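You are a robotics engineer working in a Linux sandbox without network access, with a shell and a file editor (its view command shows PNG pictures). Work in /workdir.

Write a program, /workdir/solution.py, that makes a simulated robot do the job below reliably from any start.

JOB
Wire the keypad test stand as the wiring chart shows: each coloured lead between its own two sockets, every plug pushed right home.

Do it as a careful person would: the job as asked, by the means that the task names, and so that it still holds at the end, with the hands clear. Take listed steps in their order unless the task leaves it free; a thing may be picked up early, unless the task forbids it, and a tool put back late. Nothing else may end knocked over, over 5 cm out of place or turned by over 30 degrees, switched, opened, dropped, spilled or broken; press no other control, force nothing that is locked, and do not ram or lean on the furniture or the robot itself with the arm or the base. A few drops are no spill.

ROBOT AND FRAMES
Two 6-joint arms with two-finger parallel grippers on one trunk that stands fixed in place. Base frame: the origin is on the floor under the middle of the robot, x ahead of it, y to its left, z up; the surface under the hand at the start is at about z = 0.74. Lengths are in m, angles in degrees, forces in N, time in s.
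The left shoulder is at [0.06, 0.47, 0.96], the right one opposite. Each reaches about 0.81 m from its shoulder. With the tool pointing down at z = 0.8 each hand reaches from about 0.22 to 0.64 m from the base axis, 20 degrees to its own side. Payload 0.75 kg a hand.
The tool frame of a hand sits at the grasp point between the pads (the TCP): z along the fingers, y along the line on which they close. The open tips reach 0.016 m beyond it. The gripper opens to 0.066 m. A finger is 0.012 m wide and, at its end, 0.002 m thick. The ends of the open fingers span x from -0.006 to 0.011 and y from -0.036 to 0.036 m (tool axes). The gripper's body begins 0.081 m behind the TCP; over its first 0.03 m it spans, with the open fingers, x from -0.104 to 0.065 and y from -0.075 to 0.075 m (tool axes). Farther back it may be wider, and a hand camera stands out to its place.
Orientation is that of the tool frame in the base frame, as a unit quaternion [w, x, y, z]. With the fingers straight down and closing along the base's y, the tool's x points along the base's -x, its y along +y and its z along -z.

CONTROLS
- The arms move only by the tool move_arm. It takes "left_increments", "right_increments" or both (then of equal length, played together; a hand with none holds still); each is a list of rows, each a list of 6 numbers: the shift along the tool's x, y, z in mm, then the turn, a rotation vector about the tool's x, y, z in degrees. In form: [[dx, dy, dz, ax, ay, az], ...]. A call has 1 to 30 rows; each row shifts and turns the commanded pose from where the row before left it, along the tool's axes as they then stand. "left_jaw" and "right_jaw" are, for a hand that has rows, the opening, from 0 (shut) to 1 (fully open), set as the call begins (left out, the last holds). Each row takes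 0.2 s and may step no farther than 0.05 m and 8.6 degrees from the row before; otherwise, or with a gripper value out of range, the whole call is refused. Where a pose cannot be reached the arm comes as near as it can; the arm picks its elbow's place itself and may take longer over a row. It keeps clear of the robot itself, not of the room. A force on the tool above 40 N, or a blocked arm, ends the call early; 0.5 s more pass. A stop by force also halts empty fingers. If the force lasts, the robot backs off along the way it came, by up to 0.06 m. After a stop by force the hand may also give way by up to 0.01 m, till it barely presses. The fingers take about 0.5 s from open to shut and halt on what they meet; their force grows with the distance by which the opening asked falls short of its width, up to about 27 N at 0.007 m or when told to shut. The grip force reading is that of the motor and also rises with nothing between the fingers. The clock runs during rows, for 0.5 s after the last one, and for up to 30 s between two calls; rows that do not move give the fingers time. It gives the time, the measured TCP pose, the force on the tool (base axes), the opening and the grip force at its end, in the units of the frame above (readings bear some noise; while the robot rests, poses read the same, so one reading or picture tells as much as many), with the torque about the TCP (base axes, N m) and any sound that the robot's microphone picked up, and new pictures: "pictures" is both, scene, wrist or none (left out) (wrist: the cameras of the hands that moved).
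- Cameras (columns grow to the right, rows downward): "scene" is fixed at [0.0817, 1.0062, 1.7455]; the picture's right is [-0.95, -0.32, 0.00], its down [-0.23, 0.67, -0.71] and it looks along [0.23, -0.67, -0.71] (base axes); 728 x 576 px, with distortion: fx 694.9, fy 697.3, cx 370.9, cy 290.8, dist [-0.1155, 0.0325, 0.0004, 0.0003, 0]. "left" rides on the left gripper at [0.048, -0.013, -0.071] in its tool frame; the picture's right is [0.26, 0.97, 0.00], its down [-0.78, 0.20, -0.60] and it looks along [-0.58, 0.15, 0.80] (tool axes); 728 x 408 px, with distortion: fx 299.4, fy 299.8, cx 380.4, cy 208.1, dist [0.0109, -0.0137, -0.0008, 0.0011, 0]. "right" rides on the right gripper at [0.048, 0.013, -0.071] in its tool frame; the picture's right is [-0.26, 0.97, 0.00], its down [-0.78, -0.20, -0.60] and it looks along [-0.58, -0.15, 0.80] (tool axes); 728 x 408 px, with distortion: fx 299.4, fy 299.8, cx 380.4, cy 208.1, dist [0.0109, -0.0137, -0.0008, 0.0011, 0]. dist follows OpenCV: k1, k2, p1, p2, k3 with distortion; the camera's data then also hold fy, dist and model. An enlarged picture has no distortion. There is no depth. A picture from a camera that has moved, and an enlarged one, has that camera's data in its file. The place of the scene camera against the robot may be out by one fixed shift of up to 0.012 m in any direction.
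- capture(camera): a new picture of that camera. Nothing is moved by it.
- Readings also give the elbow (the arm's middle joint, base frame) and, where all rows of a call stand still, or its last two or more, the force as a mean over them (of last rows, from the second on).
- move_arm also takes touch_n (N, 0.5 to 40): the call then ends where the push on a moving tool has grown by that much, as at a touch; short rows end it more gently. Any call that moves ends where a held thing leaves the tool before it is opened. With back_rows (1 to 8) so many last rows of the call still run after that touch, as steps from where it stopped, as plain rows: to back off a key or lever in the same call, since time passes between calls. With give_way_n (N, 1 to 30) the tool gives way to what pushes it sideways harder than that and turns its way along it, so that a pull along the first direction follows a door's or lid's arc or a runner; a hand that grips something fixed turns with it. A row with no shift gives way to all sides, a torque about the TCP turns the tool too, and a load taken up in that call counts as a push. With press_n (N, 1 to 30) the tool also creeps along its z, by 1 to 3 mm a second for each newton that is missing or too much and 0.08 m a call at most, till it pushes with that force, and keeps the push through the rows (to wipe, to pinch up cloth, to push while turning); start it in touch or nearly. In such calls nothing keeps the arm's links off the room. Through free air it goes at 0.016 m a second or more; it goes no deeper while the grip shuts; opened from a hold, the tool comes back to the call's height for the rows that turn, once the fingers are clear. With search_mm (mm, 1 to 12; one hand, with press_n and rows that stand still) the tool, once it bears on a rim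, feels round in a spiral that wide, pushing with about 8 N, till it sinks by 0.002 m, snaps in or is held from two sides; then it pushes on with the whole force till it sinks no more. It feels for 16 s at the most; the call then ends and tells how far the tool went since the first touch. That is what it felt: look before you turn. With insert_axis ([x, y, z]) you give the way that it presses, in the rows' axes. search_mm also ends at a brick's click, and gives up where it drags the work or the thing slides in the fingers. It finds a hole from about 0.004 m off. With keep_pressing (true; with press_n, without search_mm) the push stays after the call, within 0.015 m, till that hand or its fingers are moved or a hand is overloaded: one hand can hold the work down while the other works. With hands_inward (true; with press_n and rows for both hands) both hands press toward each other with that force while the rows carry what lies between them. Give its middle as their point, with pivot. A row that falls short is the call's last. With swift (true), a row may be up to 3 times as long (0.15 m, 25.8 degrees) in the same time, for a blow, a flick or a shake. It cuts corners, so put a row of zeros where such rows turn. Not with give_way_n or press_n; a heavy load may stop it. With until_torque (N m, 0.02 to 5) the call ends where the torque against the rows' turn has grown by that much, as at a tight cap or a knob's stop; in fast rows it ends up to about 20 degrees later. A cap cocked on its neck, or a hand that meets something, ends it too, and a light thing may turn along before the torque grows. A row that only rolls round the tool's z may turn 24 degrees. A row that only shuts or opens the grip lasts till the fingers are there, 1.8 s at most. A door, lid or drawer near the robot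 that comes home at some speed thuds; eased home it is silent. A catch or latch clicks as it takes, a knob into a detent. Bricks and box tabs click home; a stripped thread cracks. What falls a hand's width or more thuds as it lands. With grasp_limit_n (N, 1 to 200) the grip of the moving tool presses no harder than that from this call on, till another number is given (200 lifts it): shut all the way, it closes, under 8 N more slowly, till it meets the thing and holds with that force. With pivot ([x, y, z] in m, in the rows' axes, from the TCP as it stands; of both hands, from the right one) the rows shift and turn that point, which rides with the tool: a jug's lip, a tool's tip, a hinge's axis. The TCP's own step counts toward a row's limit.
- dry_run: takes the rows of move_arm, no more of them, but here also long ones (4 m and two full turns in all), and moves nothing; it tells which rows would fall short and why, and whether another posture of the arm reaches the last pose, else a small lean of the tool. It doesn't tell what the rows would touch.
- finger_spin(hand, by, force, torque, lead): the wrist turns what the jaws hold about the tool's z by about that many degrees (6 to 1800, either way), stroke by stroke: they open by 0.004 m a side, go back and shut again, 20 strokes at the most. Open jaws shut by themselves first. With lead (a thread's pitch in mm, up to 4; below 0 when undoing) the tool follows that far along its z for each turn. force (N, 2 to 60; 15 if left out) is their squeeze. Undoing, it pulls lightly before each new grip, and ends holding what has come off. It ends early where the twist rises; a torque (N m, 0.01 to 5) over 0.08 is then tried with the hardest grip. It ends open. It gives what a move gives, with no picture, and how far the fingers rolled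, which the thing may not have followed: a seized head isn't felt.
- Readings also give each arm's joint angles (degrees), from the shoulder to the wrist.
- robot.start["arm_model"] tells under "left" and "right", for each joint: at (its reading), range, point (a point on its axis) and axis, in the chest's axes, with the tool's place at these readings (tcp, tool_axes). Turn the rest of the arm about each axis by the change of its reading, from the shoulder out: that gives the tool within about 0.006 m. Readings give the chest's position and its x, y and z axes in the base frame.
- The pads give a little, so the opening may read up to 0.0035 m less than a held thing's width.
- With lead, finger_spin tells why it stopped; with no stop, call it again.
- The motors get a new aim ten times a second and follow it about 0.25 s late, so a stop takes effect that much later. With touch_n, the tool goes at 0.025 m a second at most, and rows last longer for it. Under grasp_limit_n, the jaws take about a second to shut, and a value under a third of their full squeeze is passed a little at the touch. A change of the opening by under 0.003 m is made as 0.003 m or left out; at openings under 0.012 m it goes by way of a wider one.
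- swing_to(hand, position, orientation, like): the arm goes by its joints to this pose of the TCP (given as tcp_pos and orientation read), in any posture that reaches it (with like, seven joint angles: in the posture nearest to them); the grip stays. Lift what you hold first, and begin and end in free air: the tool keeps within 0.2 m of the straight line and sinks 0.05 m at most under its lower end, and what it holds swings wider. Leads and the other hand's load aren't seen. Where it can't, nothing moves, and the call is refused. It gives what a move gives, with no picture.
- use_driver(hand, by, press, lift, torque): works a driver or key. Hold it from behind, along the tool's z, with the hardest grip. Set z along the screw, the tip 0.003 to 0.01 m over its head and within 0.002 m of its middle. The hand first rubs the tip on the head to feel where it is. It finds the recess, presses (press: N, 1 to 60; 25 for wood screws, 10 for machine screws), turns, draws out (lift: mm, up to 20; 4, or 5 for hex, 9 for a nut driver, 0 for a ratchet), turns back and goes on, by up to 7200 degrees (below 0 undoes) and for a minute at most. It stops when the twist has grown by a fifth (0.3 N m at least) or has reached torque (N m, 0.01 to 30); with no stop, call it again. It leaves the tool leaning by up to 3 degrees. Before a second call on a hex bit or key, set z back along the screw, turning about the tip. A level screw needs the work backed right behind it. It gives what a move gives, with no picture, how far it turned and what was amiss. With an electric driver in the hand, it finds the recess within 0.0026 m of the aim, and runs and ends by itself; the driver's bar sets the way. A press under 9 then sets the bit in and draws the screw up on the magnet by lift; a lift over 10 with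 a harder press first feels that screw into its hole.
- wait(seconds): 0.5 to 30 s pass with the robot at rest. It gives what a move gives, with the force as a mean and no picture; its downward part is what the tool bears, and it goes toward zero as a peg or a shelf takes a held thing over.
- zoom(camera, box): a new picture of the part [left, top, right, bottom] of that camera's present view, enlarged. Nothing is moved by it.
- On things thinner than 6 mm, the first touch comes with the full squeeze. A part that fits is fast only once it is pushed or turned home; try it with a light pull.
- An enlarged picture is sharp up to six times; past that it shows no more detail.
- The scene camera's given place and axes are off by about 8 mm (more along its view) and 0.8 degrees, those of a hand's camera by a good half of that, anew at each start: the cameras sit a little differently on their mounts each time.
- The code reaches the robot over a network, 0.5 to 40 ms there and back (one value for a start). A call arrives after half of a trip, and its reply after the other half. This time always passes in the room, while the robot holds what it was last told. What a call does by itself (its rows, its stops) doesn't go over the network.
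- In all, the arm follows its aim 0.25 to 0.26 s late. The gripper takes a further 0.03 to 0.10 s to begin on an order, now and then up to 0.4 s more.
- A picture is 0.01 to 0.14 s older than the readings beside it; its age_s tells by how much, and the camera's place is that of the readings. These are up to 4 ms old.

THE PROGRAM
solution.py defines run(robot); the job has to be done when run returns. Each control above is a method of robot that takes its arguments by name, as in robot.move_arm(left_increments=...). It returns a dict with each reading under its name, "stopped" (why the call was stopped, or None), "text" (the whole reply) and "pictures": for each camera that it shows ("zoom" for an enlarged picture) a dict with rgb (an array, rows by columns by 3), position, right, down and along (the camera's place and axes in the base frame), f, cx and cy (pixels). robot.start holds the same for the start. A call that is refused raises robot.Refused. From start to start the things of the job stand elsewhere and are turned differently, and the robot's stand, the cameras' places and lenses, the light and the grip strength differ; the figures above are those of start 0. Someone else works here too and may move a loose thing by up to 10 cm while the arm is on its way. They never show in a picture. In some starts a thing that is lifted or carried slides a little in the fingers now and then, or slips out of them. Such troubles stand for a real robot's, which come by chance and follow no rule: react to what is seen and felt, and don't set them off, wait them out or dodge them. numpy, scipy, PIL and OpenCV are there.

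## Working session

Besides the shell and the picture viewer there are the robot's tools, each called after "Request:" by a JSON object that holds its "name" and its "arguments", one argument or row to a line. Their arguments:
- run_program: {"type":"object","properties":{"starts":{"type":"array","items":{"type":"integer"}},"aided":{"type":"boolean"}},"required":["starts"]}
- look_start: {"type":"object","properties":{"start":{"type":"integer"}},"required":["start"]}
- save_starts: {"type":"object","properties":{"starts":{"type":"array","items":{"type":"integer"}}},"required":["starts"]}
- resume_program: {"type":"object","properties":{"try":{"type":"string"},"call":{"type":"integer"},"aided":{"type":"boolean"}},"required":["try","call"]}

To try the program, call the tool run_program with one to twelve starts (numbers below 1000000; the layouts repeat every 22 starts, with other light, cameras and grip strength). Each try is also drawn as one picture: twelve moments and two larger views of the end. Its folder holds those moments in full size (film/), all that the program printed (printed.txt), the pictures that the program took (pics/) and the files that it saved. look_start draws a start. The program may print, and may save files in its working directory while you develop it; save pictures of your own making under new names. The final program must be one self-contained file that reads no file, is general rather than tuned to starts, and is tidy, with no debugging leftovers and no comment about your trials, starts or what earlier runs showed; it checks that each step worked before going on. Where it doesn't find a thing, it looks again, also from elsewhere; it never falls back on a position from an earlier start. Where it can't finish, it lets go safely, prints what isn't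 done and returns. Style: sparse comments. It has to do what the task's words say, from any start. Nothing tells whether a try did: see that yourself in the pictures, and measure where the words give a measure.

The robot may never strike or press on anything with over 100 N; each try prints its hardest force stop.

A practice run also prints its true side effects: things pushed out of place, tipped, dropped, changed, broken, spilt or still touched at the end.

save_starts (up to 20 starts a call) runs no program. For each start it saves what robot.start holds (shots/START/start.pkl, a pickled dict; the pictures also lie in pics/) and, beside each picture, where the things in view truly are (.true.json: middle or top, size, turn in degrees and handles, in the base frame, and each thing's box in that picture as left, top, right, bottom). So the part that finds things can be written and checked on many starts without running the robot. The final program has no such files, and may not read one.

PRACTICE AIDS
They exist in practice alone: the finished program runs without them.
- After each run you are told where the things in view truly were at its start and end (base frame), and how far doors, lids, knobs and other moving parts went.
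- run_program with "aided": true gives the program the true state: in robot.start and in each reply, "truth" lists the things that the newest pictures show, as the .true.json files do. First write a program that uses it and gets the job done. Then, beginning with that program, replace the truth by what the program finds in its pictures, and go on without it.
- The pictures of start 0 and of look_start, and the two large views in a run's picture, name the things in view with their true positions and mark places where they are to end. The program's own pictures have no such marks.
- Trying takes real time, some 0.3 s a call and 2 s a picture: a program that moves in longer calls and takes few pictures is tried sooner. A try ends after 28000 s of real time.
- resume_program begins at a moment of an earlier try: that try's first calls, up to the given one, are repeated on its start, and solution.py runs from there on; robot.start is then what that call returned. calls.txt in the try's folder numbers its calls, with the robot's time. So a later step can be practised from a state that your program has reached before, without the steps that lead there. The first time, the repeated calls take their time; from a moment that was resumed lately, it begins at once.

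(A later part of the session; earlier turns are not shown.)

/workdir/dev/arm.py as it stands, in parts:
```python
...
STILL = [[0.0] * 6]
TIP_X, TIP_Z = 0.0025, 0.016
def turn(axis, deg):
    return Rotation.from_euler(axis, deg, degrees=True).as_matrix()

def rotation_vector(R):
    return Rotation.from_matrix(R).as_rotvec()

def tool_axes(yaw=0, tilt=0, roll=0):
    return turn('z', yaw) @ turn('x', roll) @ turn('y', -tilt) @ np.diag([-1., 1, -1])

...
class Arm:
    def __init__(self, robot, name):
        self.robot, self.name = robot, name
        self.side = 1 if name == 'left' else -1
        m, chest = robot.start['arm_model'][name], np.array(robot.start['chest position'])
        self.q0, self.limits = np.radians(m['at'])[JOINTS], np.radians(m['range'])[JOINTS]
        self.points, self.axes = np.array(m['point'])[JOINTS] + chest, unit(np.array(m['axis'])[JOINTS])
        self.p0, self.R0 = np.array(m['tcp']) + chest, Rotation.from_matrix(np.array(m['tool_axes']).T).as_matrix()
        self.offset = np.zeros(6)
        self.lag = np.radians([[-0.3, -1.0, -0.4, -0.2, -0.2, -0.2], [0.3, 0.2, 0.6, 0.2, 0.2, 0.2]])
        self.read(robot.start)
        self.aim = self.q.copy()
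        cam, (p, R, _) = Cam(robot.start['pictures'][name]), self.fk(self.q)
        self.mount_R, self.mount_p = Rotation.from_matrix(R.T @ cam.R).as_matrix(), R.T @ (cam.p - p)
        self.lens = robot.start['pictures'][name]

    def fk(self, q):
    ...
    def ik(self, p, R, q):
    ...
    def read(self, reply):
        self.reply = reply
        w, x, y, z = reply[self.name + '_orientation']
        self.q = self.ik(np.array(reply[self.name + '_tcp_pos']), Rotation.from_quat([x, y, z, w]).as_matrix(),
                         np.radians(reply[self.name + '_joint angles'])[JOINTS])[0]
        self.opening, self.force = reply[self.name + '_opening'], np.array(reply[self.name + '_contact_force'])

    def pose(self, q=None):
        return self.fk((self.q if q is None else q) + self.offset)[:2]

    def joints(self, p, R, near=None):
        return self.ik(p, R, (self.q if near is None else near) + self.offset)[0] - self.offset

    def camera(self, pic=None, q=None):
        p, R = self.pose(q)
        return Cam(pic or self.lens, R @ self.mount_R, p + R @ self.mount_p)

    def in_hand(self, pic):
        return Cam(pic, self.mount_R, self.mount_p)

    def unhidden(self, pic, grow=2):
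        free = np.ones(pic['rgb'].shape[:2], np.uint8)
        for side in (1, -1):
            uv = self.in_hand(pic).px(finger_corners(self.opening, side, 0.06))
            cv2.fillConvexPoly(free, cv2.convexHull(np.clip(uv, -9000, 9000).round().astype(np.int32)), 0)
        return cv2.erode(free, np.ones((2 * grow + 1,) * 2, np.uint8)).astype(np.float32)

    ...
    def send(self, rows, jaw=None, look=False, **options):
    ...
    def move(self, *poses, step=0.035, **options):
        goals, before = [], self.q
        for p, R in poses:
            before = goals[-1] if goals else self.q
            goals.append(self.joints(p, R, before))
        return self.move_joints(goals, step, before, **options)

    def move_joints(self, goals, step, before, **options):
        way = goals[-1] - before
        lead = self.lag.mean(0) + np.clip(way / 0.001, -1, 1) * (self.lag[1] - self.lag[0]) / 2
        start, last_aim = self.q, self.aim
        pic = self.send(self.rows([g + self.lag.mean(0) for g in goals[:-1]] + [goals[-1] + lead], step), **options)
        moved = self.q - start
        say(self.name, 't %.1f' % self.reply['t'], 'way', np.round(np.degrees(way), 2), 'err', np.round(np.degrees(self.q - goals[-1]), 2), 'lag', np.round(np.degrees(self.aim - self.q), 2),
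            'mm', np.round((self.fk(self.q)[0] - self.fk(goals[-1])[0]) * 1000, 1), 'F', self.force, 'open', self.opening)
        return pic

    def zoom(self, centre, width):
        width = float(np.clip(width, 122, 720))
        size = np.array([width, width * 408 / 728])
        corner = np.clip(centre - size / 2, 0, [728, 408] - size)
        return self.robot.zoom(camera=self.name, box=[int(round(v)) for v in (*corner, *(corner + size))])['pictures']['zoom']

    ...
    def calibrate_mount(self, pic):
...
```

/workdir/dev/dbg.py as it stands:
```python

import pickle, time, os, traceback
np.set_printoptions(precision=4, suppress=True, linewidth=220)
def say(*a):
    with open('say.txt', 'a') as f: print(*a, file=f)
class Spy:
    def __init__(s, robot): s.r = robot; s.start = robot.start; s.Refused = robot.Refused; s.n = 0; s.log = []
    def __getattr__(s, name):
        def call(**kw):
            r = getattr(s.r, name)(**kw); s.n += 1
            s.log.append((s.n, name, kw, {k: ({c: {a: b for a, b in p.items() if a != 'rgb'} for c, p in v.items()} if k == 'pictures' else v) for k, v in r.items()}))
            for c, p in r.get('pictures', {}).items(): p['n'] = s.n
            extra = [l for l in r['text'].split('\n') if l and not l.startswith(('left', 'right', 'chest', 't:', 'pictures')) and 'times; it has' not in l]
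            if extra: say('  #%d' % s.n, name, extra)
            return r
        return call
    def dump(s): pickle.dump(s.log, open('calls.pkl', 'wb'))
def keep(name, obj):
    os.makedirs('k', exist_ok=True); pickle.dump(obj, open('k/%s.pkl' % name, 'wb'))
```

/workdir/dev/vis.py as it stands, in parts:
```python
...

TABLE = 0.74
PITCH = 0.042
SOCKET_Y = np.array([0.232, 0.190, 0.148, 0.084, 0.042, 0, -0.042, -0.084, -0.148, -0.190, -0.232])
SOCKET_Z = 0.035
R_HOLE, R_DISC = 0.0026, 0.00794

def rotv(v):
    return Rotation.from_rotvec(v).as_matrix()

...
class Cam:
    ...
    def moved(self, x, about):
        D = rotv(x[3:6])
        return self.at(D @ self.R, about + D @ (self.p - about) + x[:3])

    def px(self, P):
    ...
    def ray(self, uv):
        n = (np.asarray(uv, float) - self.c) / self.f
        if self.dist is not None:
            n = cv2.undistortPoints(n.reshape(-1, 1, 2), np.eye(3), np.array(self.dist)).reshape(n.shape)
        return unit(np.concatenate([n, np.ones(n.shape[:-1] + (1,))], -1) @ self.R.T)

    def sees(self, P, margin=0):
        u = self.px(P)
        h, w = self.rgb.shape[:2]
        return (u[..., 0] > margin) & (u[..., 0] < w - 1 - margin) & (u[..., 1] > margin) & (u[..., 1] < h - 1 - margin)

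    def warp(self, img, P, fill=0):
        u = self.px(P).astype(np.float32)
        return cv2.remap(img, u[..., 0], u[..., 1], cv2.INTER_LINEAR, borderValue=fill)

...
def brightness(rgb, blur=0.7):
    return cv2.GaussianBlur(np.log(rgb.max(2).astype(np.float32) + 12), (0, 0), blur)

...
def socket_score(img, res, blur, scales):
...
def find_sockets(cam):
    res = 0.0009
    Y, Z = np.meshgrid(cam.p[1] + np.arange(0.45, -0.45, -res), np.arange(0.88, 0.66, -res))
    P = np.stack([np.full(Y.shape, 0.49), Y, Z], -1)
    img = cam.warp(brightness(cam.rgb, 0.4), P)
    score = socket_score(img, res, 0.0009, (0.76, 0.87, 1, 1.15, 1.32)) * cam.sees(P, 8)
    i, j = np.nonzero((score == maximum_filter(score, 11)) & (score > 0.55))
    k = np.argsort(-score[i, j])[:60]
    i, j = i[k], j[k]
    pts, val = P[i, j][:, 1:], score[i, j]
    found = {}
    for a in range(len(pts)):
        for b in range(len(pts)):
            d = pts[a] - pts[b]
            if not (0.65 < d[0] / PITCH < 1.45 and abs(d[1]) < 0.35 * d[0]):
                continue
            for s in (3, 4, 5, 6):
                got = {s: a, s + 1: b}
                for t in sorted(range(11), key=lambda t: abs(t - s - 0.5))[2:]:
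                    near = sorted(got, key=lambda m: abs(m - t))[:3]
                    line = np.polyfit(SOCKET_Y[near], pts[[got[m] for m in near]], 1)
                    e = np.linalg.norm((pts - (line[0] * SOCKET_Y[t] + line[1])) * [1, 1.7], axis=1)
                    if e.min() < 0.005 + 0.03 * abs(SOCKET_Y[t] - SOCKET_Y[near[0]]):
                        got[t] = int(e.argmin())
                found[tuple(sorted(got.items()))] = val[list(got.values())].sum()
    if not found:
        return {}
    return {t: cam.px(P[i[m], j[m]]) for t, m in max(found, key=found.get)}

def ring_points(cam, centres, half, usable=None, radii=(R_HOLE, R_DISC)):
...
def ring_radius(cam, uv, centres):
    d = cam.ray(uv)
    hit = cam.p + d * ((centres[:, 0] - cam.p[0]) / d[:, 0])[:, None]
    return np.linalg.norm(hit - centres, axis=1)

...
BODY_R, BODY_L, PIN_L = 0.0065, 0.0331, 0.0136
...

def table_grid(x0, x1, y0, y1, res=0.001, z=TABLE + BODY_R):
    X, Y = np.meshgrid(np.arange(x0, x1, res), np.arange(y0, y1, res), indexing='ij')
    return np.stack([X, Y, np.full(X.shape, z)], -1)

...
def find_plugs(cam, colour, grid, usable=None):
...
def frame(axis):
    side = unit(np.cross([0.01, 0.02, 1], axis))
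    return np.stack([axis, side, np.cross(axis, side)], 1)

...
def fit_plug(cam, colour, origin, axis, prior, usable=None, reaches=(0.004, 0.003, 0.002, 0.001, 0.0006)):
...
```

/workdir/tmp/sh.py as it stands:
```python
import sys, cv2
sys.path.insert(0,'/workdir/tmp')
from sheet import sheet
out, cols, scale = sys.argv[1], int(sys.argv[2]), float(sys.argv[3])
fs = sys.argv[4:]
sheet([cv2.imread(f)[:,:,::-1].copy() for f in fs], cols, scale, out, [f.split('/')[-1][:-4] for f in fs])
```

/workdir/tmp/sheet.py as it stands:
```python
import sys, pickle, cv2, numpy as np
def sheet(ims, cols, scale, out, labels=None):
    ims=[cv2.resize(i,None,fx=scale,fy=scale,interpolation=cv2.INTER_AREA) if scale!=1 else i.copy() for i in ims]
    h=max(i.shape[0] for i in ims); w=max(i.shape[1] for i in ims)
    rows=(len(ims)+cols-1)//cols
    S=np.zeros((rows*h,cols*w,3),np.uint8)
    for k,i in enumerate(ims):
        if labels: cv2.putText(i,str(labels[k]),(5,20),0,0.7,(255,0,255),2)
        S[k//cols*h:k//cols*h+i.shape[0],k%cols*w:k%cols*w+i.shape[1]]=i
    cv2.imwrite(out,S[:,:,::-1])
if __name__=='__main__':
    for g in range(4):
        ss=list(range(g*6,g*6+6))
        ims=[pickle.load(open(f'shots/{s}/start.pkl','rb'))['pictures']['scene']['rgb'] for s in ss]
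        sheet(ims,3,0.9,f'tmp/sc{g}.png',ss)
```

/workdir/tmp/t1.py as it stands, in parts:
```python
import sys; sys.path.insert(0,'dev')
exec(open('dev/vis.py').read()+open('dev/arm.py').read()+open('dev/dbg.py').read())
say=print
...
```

View /workdir/start0/pics/000_scene.png

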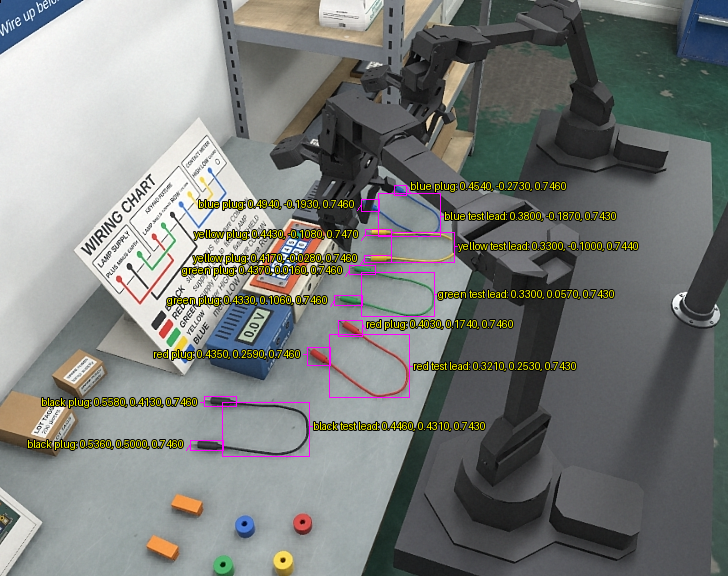

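```bash
cd /workdir; cp solution.py dev/probe_old.py; mkdir -p dev/old; cp dev/vis.py dev/arm.py dev/old/
python - <<'E'
s=open('dev/vis.py').read()
s=s.replace("TABLE = 0.74\n","")
s=s.replace("SOCKET_Z = 0.035\n","SOCKET_Z = 0.035\nSOCKETS = np.array([[0, y, SOCKET_Z] for y in SOCKET_Y])\n")
s=s.replace("np.arange(0.88, 0.66, -res)","np.arange(0.14, -0.08, -res)").replace("np.full(Y.shape, 0.49)","np.full(Y.shape, -0.01)")
s=s.replace("z=TABLE + BODY_R","z=BODY_R")
s+='''
def pose_from_sockets(cam, found):
    centres, uv = SOCKETS[list(found)], np.array(list(found.values()))
    d = cam.ray(uv)
    hit = cam.p + d * ((SOCKET_Z - cam.p[2]) / d[:, 2])[:, None]
    cam, about = cam.at(cam.R, cam.p - (hit - centres).mean(0)), centres.mean(0)
    r = least_squares(lambda x: np.r_[(cam.moved(x, about).px(centres) - uv).ravel(), x[4] * 100], np.zeros(6), loss='soft_l1')
    return cam.moved(r.x, about), abs(r.fun).max()

def socket_shift(cam, which, reach, usable):
    res, n = 0.0005, int(reach / 0.0005)
    k = np.arange(-n - 26, n + 27) * res
    patch = np.stack(np.broadcast_arrays(0., k[None], k[:, None]), -1)
    g, total = brightness(cam.rgb, 0.4), 0
    for c in SOCKETS[which]:
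        img = cam.warp(g, c + patch)
        score = socket_score(img, res, max(0.0005, np.linalg.norm(c - cam.p) / cam.f[0]), (1,))
        total = total + (score * cam.warp(usable, c + patch))[26:-26, 26:-26] ** 3
    i, j = np.unravel_index(total.argmax(), total.shape)
    return patch[26 + i, 26 + j], total.max()

def fit_rings(cam, views, which, about, sigma):
    x = np.zeros(6)
    for half in (0.0018, 0.0012, 0.001):
        seen = []
        for pic, usable in views:
            c = Cam(pic, cam.R, cam.p)
            ids = np.array([i for i in which if c.moved(x, about).sees(SOCKETS[i], 4)])
            if len(ids):
                uv, w, k = ring_points(c.moved(x, about), SOCKETS[ids], half, usable)
                noise = np.maximum(0.00012, 0.7 * np.linalg.norm(SOCKETS[ids[w]] - cam.p, axis=1) / c.f[0])
                seen.append((c, uv, SOCKETS[ids[w]], np.array([R_HOLE, R_DISC])[k], noise))
        if not seen:
            return None, 0

        def errors(x):
            return np.concatenate([(ring_radius(c.moved(x, about), uv, centre) - r) / noise for c, uv, centre, r, noise in seen])
        wide = half / 0.001
        x = least_squares(lambda x: np.r_[robust(errors(x) / wide), x / sigma], x, x_scale=[0.001] * 3 + [0.01] * 3, max_nfev=20).x
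    e = errors(x)
    say('   rings', [len(s[1]) for s in seen], (abs(e) < 1).sum(), 'med %.2f' % np.median(abs(e)), x[:3] * 1000, np.degrees(x[3:]))
    return cam.moved(x, about), (abs(e) < 1).sum()

def robust(e):
    return np.sign(e) * np.sqrt(np.log1p(e * e))
'''
open('dev/vis.py','w').write(s)

s=open('dev/arm.py').read()
s=s.replace("def __init__(self, robot, name):\n        self.robot, self.name = robot, name","def __init__(self, robot, name, stand):\n        self.robot, self.name, self.stand = robot, name, stand")
s=s.replace('''        return self.fk((self.q if q is None else q) + self.offset)[:2]
''','''        p, R, _ = self.fk((self.q if q is None else q) + self.offset)
        back = turn('z', -self.stand[3])
        return back @ (p - self.stand[:3]), back @ R
''')
s=s.replace('''        return self.ik(p, R, (self.q if near is None else near) + self.offset)[0] - self.offset
''','''        out = turn('z', self.stand[3])
        return self.ik(out @ p + self.stand[:3], out @ R, (self.q if near is None else near) + self.offset)[0] - self.offset

    def stands_at(self, cam):
        R = cam.R @ self.mount_R.T
        self.offset = self.offset + self.joints(cam.p - R @ self.mount_p, R) - self.q
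''')
s=s.replace('''        moved = self.q - start
''','''        moved = self.q - start
        for k, went in enumerate((moved < -0.002, moved > 0.002)):
            went &= (way * moved > 0) & learn
            self.lag[k, went] = (self.aim - self.q)[went]
''').replace("def move_joints(self, goals, step, before, **options):","def move_joints(self, goals, step, before, learn=True, **options):")
open('dev/arm.py','w').write(s)
E
cat > dev/main1.py <<'E'

class Job:
    def __init__(self, robot):
        self.robot = robot
        self.stand = np.array([0.5, 0.08, 0.74, 0])
        self.arms = [Arm(robot, name, self.stand) for name in ('left', 'right')]
        self.views = []
        self.offsets = np.zeros((2, 6))

    def refit(self):
        def cost(x):
            self.stand[:] = x[:4]
            for arm, offset in zip(self.arms, x[4:].reshape(2, 6)):
                arm.offset = offset.copy()
            e = [[(x[2] - 0.74) / 0.003, x[3] / 3], (x[4:].reshape(2, 6) / np.radians([0.5, 0.5, 0.5, 2.5, 2.5, 2.5])).ravel()]
            for arm, q, seen in self.views:
                cam = arm.camera(q=q)
                e += [(cam.p - seen.p) / 0.0015, rotation_vector(cam.R @ seen.R.T) / 0.007]
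            return np.concatenate(e)
        r = least_squares(cost, np.r_[self.stand, self.offsets.ravel()], loss='soft_l1', f_scale=2, x_scale='jac')
        e = cost(r.x)
        self.offsets = r.x[4:].reshape(2, 6)
        say('refit', self.stand, np.degrees(self.offsets).round(2).tolist())
        say((e[14:].reshape(-1, 6) * [1.5, 1.5, 1.5, .4, .4, .4]).round(1))

    def survey_view(self, arm, pic):
        cam = arm.camera(pic)
        found = find_sockets(cam)
        say('found', list(found))
        if len(found) < 6:
            return False
        cam, error = pose_from_sockets(cam, found)
        say('pnp', error)
        if error > 2.5:
            return False
        ids = sorted(found)
        views = [(pic, arm.unhidden(pic))]
        for group in (ids[:len(ids) // 2], ids[len(ids) // 2:]):
            uv = cam.px(SOCKETS[group])
            z = arm.zoom((uv.max(0) + uv.min(0)) / 2, (np.ptp(uv, axis=0) * [1, 1.8]).max() + 40)
            views.append((z, arm.unhidden(z)))
        cam, count = fit_rings(cam, views, ids, SOCKETS[ids].mean(0), np.array([0.01] * 3 + [0.1] * 3))
        self.views.append((arm, arm.q, cam))
        self.refit()
        return True

    def look_at_socket(self, arm, pic, socket, views, reach=0.008):
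        cam = arm.camera(pic)
        which = [i for i in range(11) if cam.sees(SOCKETS[i], 15) and abs(SOCKET_Y[i] - SOCKET_Y[socket]) < 0.15]
        shift, score = socket_shift(cam, which, reach, views[0][1])
        say('   shift', shift * 1000, score, which)
        cam, count = fit_rings(cam.at(cam.R, cam.p - shift), views, which, SOCKETS[socket], np.array([0.003] * 3 + [0.012] * 3))
        return cam

def plug_prior(origin, axis, across, along, angle):
    axes = frame(axis)
    return lambda o, a: np.r_[(o - origin) @ axes / [along, *across], a @ axes[:, 1:] / angle]

def plug_zoom(arm, cam, origin, axis, extra=(), pad=0.014):
    P = np.array([origin + axis * PIN_L, origin - axis * (BODY_L + 0.008), *extra])
    uv = cam.px(P)
    size = np.ptp(uv, axis=0) + 2 * pad * cam.f[0] / np.linalg.norm(origin - cam.p)
    return arm.zoom((uv.max(0) + uv.min(0)) / 2, (size * [1, 728 / 408]).max())

def run(robot):
    robot = Spy(robot)
    try:
        test(robot)
    except Exception:
        say(traceback.format_exc())
    robot.dump()

def test(robot):
    job = Job(robot)
    L, Rr = job.arms
    truth = [t for t in robot.start['truth']]
    for arm, y in ((L, 0.17), (Rr, -0.13)):
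        arm.move(([-0.10, y, 0.24], tool_axes(-14 * arm.side, 45)), jaw=0.04, step=0.045)
        arm.calibrate_mount(robot.zoom(camera=arm.name, box=[215, 80, 535, 260])['pictures']['zoom'])
    Rr.move(([-0.2, -0.35, 0.26], tool_axes(14, 15)), step=0.045)
    arm = L
    for p, R in (([-0.15, 0.10, 0.20], tool_axes(-14, 28)), ([-0.13, -0.02, 0.16], tool_axes(-30, 30)), ([-0.14, 0.24, 0.18], tool_axes(-40, 10))):
        job.survey_view(arm, arm.move((p, R), jaw=0.0, step=0.045, look=True))
    pic = arm.move(([-0.08, 0.12, 0.24], tool_axes(-14, -25)), step=0.045, look=True)
    found = find_plugs(arm.camera(pic), 'red', table_grid(-0.28, 0.12, -0.1, 0.45), arm.unhidden(pic))
    say(found)
    say([(t['centre'], t['yaw']) for t in truth if t['name'] == 'red plug'])
    found = [f for f in found if f[0] > 0.85 and f[1][0] < -0.01]
    _, centre, axis = max(found, key=lambda f: f[1][1])
    origin = centre + axis * BODY_L / 2
    tilt, colour, socket = 25, 'red', 0

    def grip_pose(origin, axis):
        R = tool_axes(np.degrees(np.arctan2(axis[1], axis[0])), tilt)
        tip = origin - axis * 0.017
        tip[2] = 0.005 * np.sin(np.radians(tilt))
        return tip - R @ [TIP_X, 0, TIP_Z], R
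    p, R = grip_pose(origin, axis)
    up = -R[:, 2]
    pic = arm.move((p + up * 0.07, R), (p + up * 0.05, R), jaw=0.036, look=True)
    cam = arm.camera(pic)
    found = find_plugs(cam, colour, table_grid(origin[0] - 0.08, origin[0] + 0.05, origin[1] - 0.06, origin[1] + 0.06), arm.unhidden(pic))
    say('near', found, origin)
    _, centre, axis = min(found, key=lambda f: np.linalg.norm(f[1] - centre))
    origin = centre + axis * BODY_L / 2
    z = plug_zoom(arm, cam, origin, axis)
    fit = fit_plug(arm.camera(z), colour, origin, axis, plug_prior(origin, axis, (0.004, 0.003), 0.004, np.array([0.1, 0.04])), arm.unhidden(z))
    say('fit', fit['origin'], fit['axis'], fit['good'].sum(), len(fit['good']))
    origin, axis = fit['origin'], fit['axis']
    p, R = grip_pose(origin, axis)
    p[2] += origin[2] - BODY_R
    arm.move((p + up * 0.022, R), jaw=0.028, step=0.012)
    arm.move((p + up * 0.006, R), step=0.008, look=True)
    arm.move((p + [0, 0, -0.002], R), step=0.004, learn=False, look=True)
    arm.send(STILL, jaw=0, look=True)
    say('closed', arm.opening, arm.reply['left_grasp_force'], arm.pose()[0] - p)
    at, axes = arm.pose()
    held_o, held_a = R.T @ (origin - p), R.T @ axis
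    R1 = tool_axes(0, tilt)
    goal = lambda gap, R1: SOCKETS[socket] - [gap + PIN_L, 0, 0] - R1 @ held_o
    arm.move((p + [-0.01, 0, 0.05], R), (goal(0.04, R1) + [0, 0, 0.02], R1), (goal(0.04, R1), R1), step=0.02)
    for gap in (0.028, 0.018, 0.008, 0.003):
        pic = arm.move((goal(gap, R1), R1), step=0.005, look=True)
        cam = arm.in_hand(pic)
        at, axes = arm.pose()
        z = plug_zoom(arm, cam, held_o, held_a, [axes.T @ (SOCKETS[socket] - at)], 0.010)
        fit = fit_plug(arm.in_hand(z), colour, held_o, held_a, plug_prior(held_o, held_a, (0.003, 0.003), 0.004, 0.1), arm.unhidden(z))
        say('held', held_o * 1000, held_a, '->', fit['origin'] * 1000, fit['axis'], fit['good'].sum(), len(fit['good']))
        held_o, held_a = fit['origin'], fit['axis']
        cam = job.look_at_socket(arm, pic, socket, [(pic, arm.unhidden(pic)), (z, arm.unhidden(z))])
        arm.stands_at(cam)
        at, axes = arm.pose()
        say('tip', (at + axes @ (held_o + held_a * PIN_L) - SOCKETS[socket]) * 1000, axes @ held_a, 'offset', np.degrees(arm.offset))
        R1 = rotv(np.cross(R1 @ held_a, [1, 0, 0])) @ R1
        keep('look%d' % robot.n, dict(pic=pic, z=z, fit=fit, cam=(cam.R, cam.p), mount=(arm.mount_R, arm.mount_p), opening=arm.opening))
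        keep('state%d' % robot.n, dict(start={k: v for k, v in robot.start.items()}, stand=job.stand, held=(held_o, held_a), R1=R1, arm={k: v for k, v in arm.__dict__.items() if k not in ('robot', 'reply')}))
E
cat > dev/mk.sh <<'E'
#!/bin/bash
cd /workdir; cat dev/vis.py dev/arm.py dev/dbg.py "$@" > solution.py; python -m py_compile solution.py && wc -l solution.py
E
chmod +x dev/mk.sh; dev/mk.sh dev/main1.py
```

```text
655 solution.py
```

Request:
{"name": "run_program", "arguments": {
  "starts": [0,7],
  "aided": true
}}

```text
start 0: the program ran to its end; ended at 28 s after 28 calls; force stops 0; side effects: ts red lead a is still touched; picture: runs/007_start0/film.png
truly, at the start (base frame, m): black test lead middle [0.446, 0.431, 0.743]; black plug middle [0.536, 0.5, 0.746], turned -76.0 degrees; black plug middle [0.558, 0.413, 0.746], turned -76.0 degrees; red test lead middle [0.321, 0.253, 0.743]; red plug middle [0.435, 0.259, 0.746], turned -110.0 degrees; red plug middle [0.403, 0.174, 0.746], turned -110.0 degrees; green test lead middle [0.33, 0.057, 0.743]; green plug middle [0.433, 0.106, 0.746], turned -88.0 degrees; green plug middle [0.437, 0.016, 0.746], turned -88.0 degrees; yellow test lead middle [0.33, -0.1, 0.744]; yellow plug middle [0.417, -0.028, 0.746], turned -71.0 degrees; yellow plug middle [0.443, -0.108, 0.747], turned -74.0 degrees; blue test lead middle [0.38, -0.187, 0.743]; blue plug middle [0.494, -0.193, 0.746], turned -116.0 degrees; blue plug middle [0.454, -0.273, 0.746], turned -115.0 degrees
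truly, at the end (base frame, m): black test lead middle [0.446, 0.431, 0.743]; black plug middle [0.536, 0.5, 0.746], turned -76.0 degrees; black plug middle [0.558, 0.413, 0.746], turned -76.0 degrees; red test lead middle [0.345, 0.274, 0.75]; red plug middle [0.477, 0.311, 0.769], turned -92.0 degrees; red plug middle [0.403, 0.173, 0.746], turned -112.0 degrees; green test lead middle [0.33, 0.057, 0.743]; green plug middle [0.433, 0.106, 0.746], turned -88.0 degrees; green plug middle [0.437, 0.016, 0.746], turned -88.0 degrees; yellow test lead middle [0.33, -0.1, 0.744]; yellow plug middle [0.417, -0.028, 0.746], turned -71.0 degrees; yellow plug middle [0.443, -0.108, 0.747], turned -74.0 degrees; blue test lead middle [0.38, -0.187, 0.743]; blue plug middle [0.494, -0.193, 0.746], turned -116.0 degrees; blue plug middle [0.454, -0.273, 0.746], turned -115.0 degrees; wiring chart middle [0.745, 0.174, 0.873], turned -89.0 degrees

start 7: the program ran to its end; ended at 29 s after 28 calls; force stops 0; side effects: ts red lead b is still touched; picture: runs/007_start7/film.png
truly, at the start (base frame, m): black test lead middle [0.412, 0.409, 0.743]; black plug middle [0.506, 0.473, 0.746], turned -79.0 degrees; black plug middle [0.523, 0.384, 0.746], turned -79.0 degrees; red test lead middle [0.323, 0.207, 0.743]; red plug middle [0.425, 0.255, 0.746], turned -88.0 degrees; red plug middle [0.428, 0.165, 0.746], turned -88.0 degrees; green test lead middle [0.315, 0.039, 0.743]; green plug middle [0.405, 0.11, 0.746], turned -75.0 degrees; green plug middle [0.428, 0.023, 0.746], turned -75.0 degrees; yellow test lead middle [0.337, -0.103, 0.743]; yellow plug middle [0.429, -0.036, 0.746], turned -77.0 degrees; yellow plug middle [0.449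, -0.123, 0.746], turned -77.0 degrees; blue test lead middle [0.265, -0.162, 0.744]; blue plug middle [0.377, -0.177, 0.747], turned -120.0 degrees; blue plug middle [0.333, -0.255, 0.746], turned -123.0 degrees
truly, at the end (base frame, m): black test lead middle [0.412, 0.409, 0.743]; black plug middle [0.506, 0.473, 0.746], turned -79.0 degrees; black plug middle [0.523, 0.384, 0.746], turned -79.0 degrees; red test lead middle [0.365, 0.328, 0.754]; red plug middle [0.427, 0.269, 0.746], turned -149.0 degrees; red plug middle [0.473, 0.317, 0.776], turned -90.0 degrees; green test lead middle [0.315, 0.039, 0.743]; green plug middle [0.405, 0.11, 0.746], turned -75.0 degrees; green plug middle [0.428, 0.023, 0.746], turned -75.0 degrees; yellow test lead middle [0.337, -0.103, 0.743]; yellow plug middle [0.429, -0.036, 0.746], turned -77.0 degrees; yellow plug middle [0.449, -0.123, 0.746], turned -77.0 degrees; blue test lead middle [0.265, -0.162, 0.744]; blue plug middle [0.377, -0.177, 0.747], turned -120.0 degrees; blue plug middle [0.333, -0.255, 0.746], turned -123.0 degrees; red test weight middle [0.33, 0.575, 0.748], turned -90.0 degrees
```

```bash
cd /workdir; cat runs/007_start0/say.txt; ls runs/007_start0/pics
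```

```text
left t 2.0 way [  7.77 -11.01  42.57 -46.36 -66.21  29.17] err [ 0.04 -0.69  0.07  0.14  0.12  0.19] lag [ 0.26 -0.31  0.53 -0.34 -0.32  0.01] mm [-0.8  0.5  4.1] F [ 1.3 -1.6  0.4] open 0.0402
mount left [ 4.2285 -0.73    2.8167] [-0.0062 -0.1573 -0.3047] 112 112
right t 4.7 way [  7.15 -12.91  41.65 -46.37 -53.31  19.42] err [ 0.08 -0.13  0.3   0.16  0.01  0.24] lag [ 0.22 -0.87  0.3  -0.36 -0.21 -0.04] mm [-1.5 -0.7 -1. ] F [2.1 3.8 0.3] open 0.0402
mount right [ 0.392  -2.6222  3.5646] [ 0.0092 -0.2766  0.3758] 115 112
right t 7.1 way [-17.69 -34.72  28.36  37.72  16.62 -40.73] err [-0.53 -1.06  0.25  0.65 -0.31 -0.34] lag [ 0.23  0.19  0.05 -0.45  0.51  0.14] mm [-0.3 -1.4  4.2] F [2.  2.2 0.6] open 0.0402
left t 8.3 way [ 10.81  11.41 -11.38  20.16  14.67  -8.34] err [ 0.2  -0.46  0.73 -0.91 -0.25  0.78] lag [ 0.06  0.66 -1.13  1.11  0.45 -0.98] mm [-1.3  2.1  0. ] F [-1.5  3.2  0.1] open 0.0
found [0, 1, 2, 3, 4, 5, 6, 7, 8, 9, 10]
pnp 0.5148435247288603
   rings [62, 14, 13] 80 med 0.22 [-0.2216  0.0644 -0.1342] [ 0.0121 -2.0342  0.0021]
refit [ 0.515   0.0759  0.7445 -0.6148] [[-0.02, 0.49, 0.34, -2.36, -2.28, 0.36], [-0.0, -0.0, 0.0, -0.0, -0.0, -0.0]]
[[ 0.  -0.   0.9  0.   0.1 -0. ]]
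left t 9.9 way [  3.05  20.17 -21.96   8.06  -2.97 -16.72] err [-0.14  0.35 -0.49  0.35  0.07 -0.57] lag [ 0.2   0.31 -0.64  0.75 -0.4  -0.41] mm [ 1.5 -1.3 -0.5] F [-2.1  3.7  0.1] open 0.0
found [2, 3, 4, 5, 6, 7, 8, 9, 10]
pnp 0.36589619114226934
   rings [199, 8, 8] 205 med 0.16 [-0.5199 -0.12    0.1803] [-0.005   1.7143 -0.0209]
refit [ 0.5105  0.075   0.7431 -0.994 ] [[-0.03, 0.0, 0.33, -0.8, -1.58, -1.08], [-0.0, 0.0, 0.0, -0.0, 0.0, -0.0]]
[[ 0.9  0.5  4.9  0.1  1.   0.2]
 [-0.9 -0.5 -2.4 -0.1 -0.9 -0.1]]
left t 12.1 way [-32.19 -23.29  24.62  22.97  14.51 -56.86] err [-0.22  0.18  0.28  0.94  0.01 -0.54] lag [-0.08 -0.48  0.26 -0.18  0.44  0.13] mm [-2.  -0.6 -2.3] F [ 2.6 -0.3  0.8] open 0.0
found [3, 4, 6, 7]
left t 14.0 way [  9.03  42.43 -74.38   3.93  64.67  39.58] err [ 0.1   0.01  0.02 -0.26  0.15 -0.17] lag [ 0.1   0.3  -0.66  0.07  0.29  0.18] mm [-0.4  0.3 -0. ] F [-3.9  3.6 -1.2] open 0.0
[(1.2127883434295654, array([-0.094 ,  0.103 ,  0.0065]), array([ 0.9397, -0.342 ,  0.    ])), (1.0037357807159424, array([-0.069 ,  0.189 ,  0.0065]), array([ 0.9659, -0.2588,  0.    ]))]
[([0.435, 0.259, 0.746], -110.0), ([0.403, 0.174, 0.746], -110.0)]
left t 16.3 way [-0.42  3.98 -1.36 -3.65 -2.46  3.44] err [ 0.13 -0.63 -0.99  1.51  0.57 -1.6 ] lag [-0.22  0.93  0.33 -1.85 -0.97  1.78] mm [ 4.9 -4.8  8. ] F [ 0.5 -0.3  1.5] open 0.0359
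near [(1.2498278617858887, array([-0.079 ,  0.1787,  0.0065]), array([ 0.9397, -0.342 ,  0.    ]))] [-0.053   0.1847  0.0065]
fit [-0.0638  0.1733  0.0054] [ 0.9357 -0.3526  0.0094] 180 181
left t 17.6 way [ 0.2   5.74 -0.04 -2.47 -5.6  -1.88] err [-0.19 -0.43 -0.08 -0.61 -0.52 -0.86] lag [ 0.29  0.72 -0.43 -1.23 -0.45  0.99] mm [ 3.5 -1.1  4.1] F [-2.3  2.2  1.2] open 0.0281
left t 18.8 way [-0.13  3.61 -1.46 -4.4  -0.97  5.65] err [ 0.09 -0.11  0.12 -0.7  -0.12  1.15] lag [-0.31  0.83 -0.55 -0.53 -0.33  0.62] mm [-0.3 -0.5  0.5] F [-1.3  0.4  2.1] open 0.0281
left t 19.9 way [-0.21  1.64 -0.77 -3.01 -0.64  2.49] err [ 0.04 -0.29  0.16  1.5   0.01 -1.3 ] lag [-0.26  1.13 -0.7  -2.03 -0.35  1.92] mm [-1.  -0.5  1.3] F [-10.8   3.8  12.4] open 0.0281
closed 0.0117 26.6 [ 0.002   0.0022 -0.0009]
left t 23.0 way [-0.    3.27  0.27 -7.05 -2.72  7.4 ] err [ 0.14  0.34 -0.28  0.04 -0.18  0.28] lag [-0.2   0.49  0.53 -0.57 -0.15  0.34] mm [ 0.7 -2.  -1.2] F [ 0.4 -0.7  0.6] open 0.0117
left t 24.3 way [-1.06  0.9  -2.17  3.19  0.73 -4.43] err [ 0.32  0.26 -0.02 -0.39  0.4   1.71] lag [-0.53  0.58 -0.53  0.46 -0.11 -0.72] mm [-1.7 -0.4 -1.9] F [-2.8  1.   1.6] open 0.0117
held [-14.7605   0.      19.2083] [-0.9103 -0.      0.414 ] -> [-13.5846   0.1411  18.124 ] [-0.9159  0.0084  0.4012] 84 90
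   shift [ 0.  -1.5 -3. ] 0.75591344 [0, 1, 2]
   rings [50, 10] 50 med 0.65 [-0.068  -0.5025  0.0686] [ 0.3292 -0.4835  1.0033]
tip [-31.3783   0.8126   1.5446] [0.9986 0.0444 0.0272] offset [ 0.4986 -0.3176  0.3767 -2.8974 -0.7181  2.1165]
left t 25.7 way [ -2.09   1.43  -3.33  10.97   0.41 -14.9 ] err [-0.16  0.01  0.05  0.51 -0.24 -0.58] lag [-0.37  0.57 -0.58 -0.05  0.14 -0.15] mm [ 0.1  0.3 -0.3] F [-2.4  1.9  1.2] open 0.0117
held [-13.5846   0.1411  18.124 ] [-0.9159  0.0084  0.4012] -> [-13.5023   0.1435  18.0381] [-0.9152  0.0091  0.4029] 86 89
   shift [ 0.  1. -1.] 0.7918875 [0, 1, 2]
   rings [57, 11] 54 med 0.50 [-0.3355 -0.3573  0.8846] [ 0.8129 -0.5239  0.7689]
tip [-18.3392  -1.3859   1.4314] [0.9999 0.0133 0.0067] offset [ 1.4853 -0.3388  0.2147 -6.4664  0.333   6.7375]
left t 27.0 way [-1.49  1.11 -1.97  4.8  -0.25 -6.49] err [ 0.21  0.33 -0.18  0.91  0.24 -0.9 ] lag [-0.58  0.24 -0.4  -0.96 -0.57  0.75] mm [-1.5 -1.8 -2.2] F [-5.9  1.1  2.5] open 0.0117
held [-13.5023   0.1435  18.0381] [-0.9152  0.0091  0.4029] -> [-13.3248   0.1198  17.8539] [-0.9141  0.0096  0.4053] 88 89
   shift [ 0. -1. -2.] 0.7848176 [0, 1, 2]
   rings [64, 15] 58 med 0.60 [-0.6039 -0.222  -0.1373] [-0.007  -0.6346  0.6767]
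tip [-10.4547  -1.1391  -0.7495] [ 1.      0.008  -0.0007] offset [ 1.7564 -0.6822  0.7389 -8.9231  0.078   9.9558]
left t 28.2 way [-0.79  0.59 -1.36  2.08  0.2  -3.21] err [ 0.66 -0.07  0.52  0.26  0.93  0.15] lag [-1.24  0.31 -0.92 -1.22 -0.79  0.6 ] mm [-7.6 -1.4 -2.8] F [-11.2   2.    3.1] open 0.0117
held [-13.3248   0.1198  17.8539] [-0.9141  0.0096  0.4053] -> [-13.2828   0.119   17.835 ] [-0.9139  0.0097  0.4059] 89 90
   shift [ 0.  1. -1.] 0.7841576 [0, 1, 2]
   rings [68, 15] 65 med 0.53 [-0.3657  0.0333 -0.0957] [ 0.0143 -0.3884  0.3129]
tip [-10.7674  -1.9555  -2.5508] [ 0.9999  0.0049 -0.0126] offset [  2.0994  -0.7888   0.9254 -10.3772  -0.0174  11.9339]
000_left.json
000_left.png
000_right.json
000_right.png
000_scene.json
000_scene.png
002_zoom.json
002_zoom.png
004_zoom.json
004_zoom.png
007_left.json
007_left.png
008_zoom.json
008_zoom.png
009_zoom.json
009_zoom.png
010_left.json
010_left.png
011_zoom.json
011_zoom.png
012_zoom.json
012_zoom.png
013_left.json
013_left.png
014_left.json
014_left.png
016_left.json
016_left.png
017_zoom.json
017_zoom.png
019_left.json
019_left.png
020_left.json
020_left.png
022_left.json
022_left.png
024_left.json
024_left.png
025_zoom.json
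025_zoom.png
026_left.json
026_left.png
028_zoom.json
028_zoom.png
029_left.json
029_left.png
030_zoom.json
030_zoom.png
031_left.json
031_left.png
032_zoom.json
032_zoom.png
```

```bash
cd /workdir; cat runs/007_start7/say.txt | cut -c1-260
```

```text
left t 2.0 way [  3.97  -8.18  42.75 -46.27 -69.15  25.39] err [ 0.12 -1.15 -0.03  0.4   0.67  0.25] lag [ 0.18  0.15  0.63 -0.6  -0.87 -0.05] mm [-1.4  1.5  7. ] F [1.  0.3 1.9] open 0.04
mount left [-9.1187  6.0818 10.4504] [-0.3177 -0.3566 -0.6099] 109 112
right t 4.5 way [ -0.16  -9.19  37.76 -46.41 -53.07  12.04] err [-0.24 -0.28  0.46  0.53 -0.08  0.01] lag [-0.06 -0.72  0.14 -0.73 -0.12  0.19] mm [-0.2 -2.8 -1.3] F [2.5 3.6 0.3] open 0.04
mount right [-0.0573 -3.0479 -3.9383] [-0.0573 -0.005   0.3986] 107 112
right t 7.2 way [-17.36 -34.56  28.21  37.31  16.71 -40.42] err [-0.21 -0.77  0.32  0.75 -0.31 -0.5 ] lag [ 0.14  0.04 -0.18 -0.55  0.51  0.3 ] mm [-1.7  0.1  2.2] F [ 0.9  1.7 -0.5] open 0.04
left t 8.3 way [ 10.73  11.87 -11.27  19.84  14.13  -8.33] err [-0.04 -0.28  0.3  -0.71  0.19  0.52] lag [ 0.22  0.48 -0.7   0.91  0.01 -0.72] mm [0.5 2.7 0.7] F [-1.8  2.3 -1.2] open 0.0
found [0, 1, 2, 3, 4, 5, 6, 7, 8, 9, 10]
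pnp 0.560681747807763
   rings [66, 57, 214] 297 med 0.46 [-0.1943 -0.1571 -1.1926] [ 0.2736 -0.9911  0.1257]
refit [ 0.5019  0.0913  0.7393 -0.0944] [[-0.0, -0.11, -0.09, -1.32, 0.38, -0.49], [-0.0, -0.0, -0.0, -0.0, -0.0, 0.0]]
[[ 0.   0.  -0.2 -0.   0.  -0. ]]
left t 9.9 way [  3.81  18.01 -15.78   4.73  -8.26 -12.41] err [-0.03  0.12  0.15 -0.22 -0.62  0.26] lag [ 0.25  0.36 -0.85  1.13 -0.25 -0.99] mm [ 0.5 -0.8 -1. ] F [-1.6  2.   0. ] open 0.0
found [3, 4, 5, 6, 8, 9, 10]
pnp 0.15374948603260918
   rings [19, 280, 332] 507 med 0.54 [ 0.2072 -1.4823 -0.5649] [-0.1506 -0.7218 -0.2033]
refit [0.508  0.0969 0.7398 1.5165] [[0.04, 0.27, -0.15, -2.61, 0.58, 1.9], [0.0, 0.0, -0.0, 0.0, -0.0, -0.0]]
[[-1.5  0.  -2.4 -0.1 -0.4 -0.1]
 [ 1.5 -0.   2.3  0.1  0.6 -0. ]]
left t 12.2 way [-34.35 -24.28  22.84  28.3   16.65 -63.64] err [ 0.11  0.73  0.38  1.2  -0.54 -0.32] lag [-0.41 -0.59  0.24 -0.07  0.55 -0.67] mm [-2.2 -3.1 -5.6] F [ 2.4 -1.6 -1.4] open 0.0
found [1, 3, 4, 8]
left t 14.0 way [  8.56  39.63 -68.75   3.88  61.7   38.52] err [ 0.08  0.34 -0.77 -0.23  0.26 -0.18] lag [ 0.17  0.03 -0.08  0.16  0.29  0.13] mm [ 1.6 -0.8  0.6] F [-3.4  2.4 -1.5] open 0.0
[(0.8570022583007812, array([-0.1   ,  0.073 ,  0.0065]), array([1., 0., 0.])), (0.8428071141242981, array([-0.099 ,  0.163 ,  0.0065]), array([1., 0., 0.]))]
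[([0.425, 0.255, 0.746], -88.0), ([0.428, 0.165, 0.746], -88.0)]
left t 16.3 way [-1.03  3.15 -0.82 -1.99 -2.28  1.51] err [-0.3  -0.34 -0.49 -0.24 -0.01 -0.3 ] lag [-0.11  0.37  0.42 -0.36 -0.24  0.44] mm [ 4.7 -1.8  5. ] F [0.6 0.5 1.5] open 0.0361
near [(1.2447102069854736, array([-0.0735,  0.079 ,  0.0065]), array([1., 0., 0.]))] [-0.0835  0.073   0.0065]
fit [-0.0594  0.0801  0.0059] [ 0.9992  0.0381 -0.01  ] 153 157
left t 17.8 way [-4.06  6.52 -4.29 -0.99 -1.99 -0.18] err [-0.3  -0.43  0.21 -0.07 -0.   -0.92] lag [-0.11  0.45 -0.29 -0.29 -0.24  0.25] mm [1.6 2.  2.5] F [-1.6  2.1  1.3] open 0.0279
left t 18.9 way [-0.42  3.04 -1.43 -1.41 -1.37  2.01] err [-0.07  0.19 -0.36  0.58  0.2  -0.73] lag [-0.04  0.26  0.07 -0.87 -0.43  1.17] mm [ 0.6 -0.5 -0.5] F [-1.3  1.1  1.5] open 0.0279
left t 19.9 way [-0.2   1.09 -0.17 -1.44 -0.87  1.49] err [-0.01 -0.37  0.12  0.3   0.12  0.12] lag [-0.03  0.63 -0.05 -1.17 -0.55  1.05] mm [-0.2  0.1  2.2] F [-5.1  2.7  6.1] open 0.0282
closed 0.0114 32.8 [0.0024 0.0017 0.0002]
left t 23.9 way [ 0.    3.48  0.24 -9.03 -2.59  9.42] err [ 0.43 -0.   -0.47  0.42 -0.1   0.21] lag [-0.36  0.27  0.72 -1.29 -0.33  0.96] mm [ 1.9 -4.9  1.9] F [ 0.2 -1.1  2.2] open 0.0114
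left t 25.1 way [-1.44  1.19 -1.89  3.24  0.47 -4.89] err [ 0.25 -0.24  0.19  2.25  0.37 -1.62] lag [-0.29  0.5  -0.13 -2.09 -0.09  1.86] mm [-3.5 -0.9 -0.1] F [-2.2  1.3  0.2] open 0.0114
held [-14.7604  -0.      19.2083] [-0.902  -0.      0.4317] -> [-15.3566   0.3177  19.8561] [-0.9041  0.0144  0.427 ] 96 101
   shift [ 0.  -0.5  2. ] 0.82869416 [0, 1, 2]
   rings [73, 96] 169 med 0.34 [-5.3576 -0.5411  1.8755] [0.     0.1674 0.1377]
tip [-36.2458  -0.1914  -1.0247] [ 0.9996  0.0223 -0.0195] offset [ 0.5024 -0.2404  0.7556 -3.3137  0.591   3.2051]
left t 26.6 way [-1.55  1.54 -2.62  0.28 -0.64 -3.1 ] err [ 0.01  0.07  0.23 -0.76 -0.44  0.87] lag [-0.3   0.43 -0.36 -1.33  0.1   1.  ] mm [-0.7 -0.3 -1. ] F [-1.7  0.3  1.4] open 0.0114
held [-15.3566   0.3177  19.8561] [-0.9041  0.0144  0.427 ] -> [-15.34     0.2964  19.8368] [-0.9038  0.0136  0.4277] 98 101
   shift [ 0.  -0.5  0. ] 0.78529954 [0, 1, 2]
   rings [94, 95] 183 med 0.40 [0.1297 0.0002 0.1097] [-0.      0.1224  0.0489]
tip [-18.5964   0.0175  -0.7731] [ 1.     -0.0006 -0.0016] offset [ 0.4024 -0.275   0.6844 -2.5576  0.6889  2.4102]
left t 28.0 way [-0.65  0.99 -2.19  2.8   0.78 -3.57] err [ 0.16  0.02 -0.22 -0.21  0.19 -0.13] lag [-0.46  0.41 -0.15 -1.88 -0.27  1.12] mm [ 0.9 -1.1  0.7] F [-1.9  0.2  0. ] open 0.0114
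held [-15.34     0.2964  19.8368] [-0.9038  0.0136  0.4277] -> [-15.338    0.2933  19.8284] [-0.904   0.013   0.4274] 98 100
   shift [ 0.  -0.5  0.5] 0.1518221 [0, 1, 2]
   rings [91, 78] 154 med 0.43 [-0.1228 -0.0823  0.5942] [-0.2342 -0.3988 -0.6091]
tip [-7.2454 -0.8416  0.906 ] [ 0.9998 -0.0178  0.0099] offset [ 0.1227 -0.4201  1.246  -4.0214 -0.3184  3.1933]
left t 29.0 way [-0.24  0.65 -1.4   3.18  1.1  -2.5 ] err [ 0.08 -0.04  0.4  -2.27 -0.57  2.05] lag [-0.55  0.46 -0.55  0.39  0.3  -0.92] mm [-0.2 -0.  -0.2] F [-2.   0.6  0.7] open 0.0114
held [-15.338    0.2933  19.8284] [-0.904   0.013   0.4274] -> [-15.3453   0.2958  19.8381] [-0.904   0.0127  0.4274] 100 101
   shift [0. 0. 0.] 0.45465642 [0, 1, 2]
   rings [110, 74] 172 med 0.42 [ 0.2666 -0.0403 -0.2857] [ 0.0926 -0.2759 -0.057 ]
tip [-2.8725 -0.451  -0.211 ] [ 0.9999 -0.0067  0.0133] offset [ 0.2031 -0.33    1.3619 -5.6289 -0.492   4.7593]
```

```bash
cd /workdir; ls -l --time-style=full-iso runs/007_start0 runs/007_start0/k | cut -c24-; cat runs/007_start0/printed.txt | head; head -5 runs/007_start0/calls.txt | cut -c1-200; python tmp/sh.py tmp/a.png 2 0.8 runs/007_start0/pics/{008_zoom,011_zoom,024_left,025_zoom,028_zoom,032_zoom}.png
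```

```text
t  122308 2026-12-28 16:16:54.451395458 +0000 calls.pkl
t     470 1970-01-01 00:00:00.000000000 +0000 calls.txt
t    4096 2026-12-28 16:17:57.879398491 +0000 film
t 1024611 1970-01-01 00:00:00.000000000 +0000 film.png
t    4096 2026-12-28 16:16:54.447522832 +0000 k
t    4096 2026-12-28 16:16:54.198357061 +0000 pics
t       0 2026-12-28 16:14:31.425549243 +0000 printed.txt
t    5805 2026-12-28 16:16:54.447126842 +0000 say.txt
t   33098 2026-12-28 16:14:30.883329555 +0000 solution.py



t 1791501 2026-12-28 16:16:23.477186913 +0000 look22.pkl
t 1791444 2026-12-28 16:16:34.276921246 +0000 look24.pkl
t 1791444 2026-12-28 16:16:45.374468532 +0000 look26.pkl
t 1791501 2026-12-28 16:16:54.447522832 +0000 look28.pkl
t 3049200 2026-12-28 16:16:23.478061754 +0000 state22.pkl
t 3049200 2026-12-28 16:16:34.277796547 +0000 state24.pkl
t 3049200 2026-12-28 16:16:45.375395024 +0000 state26.pkl
t 3049200 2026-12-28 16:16:54.448545764 +0000 state28.pkl
1 2.0 s move_arm
2 2.0 s zoom
3 4.7 s move_arm
4 4.7 s zoom
5 7.1 s move_arm
```

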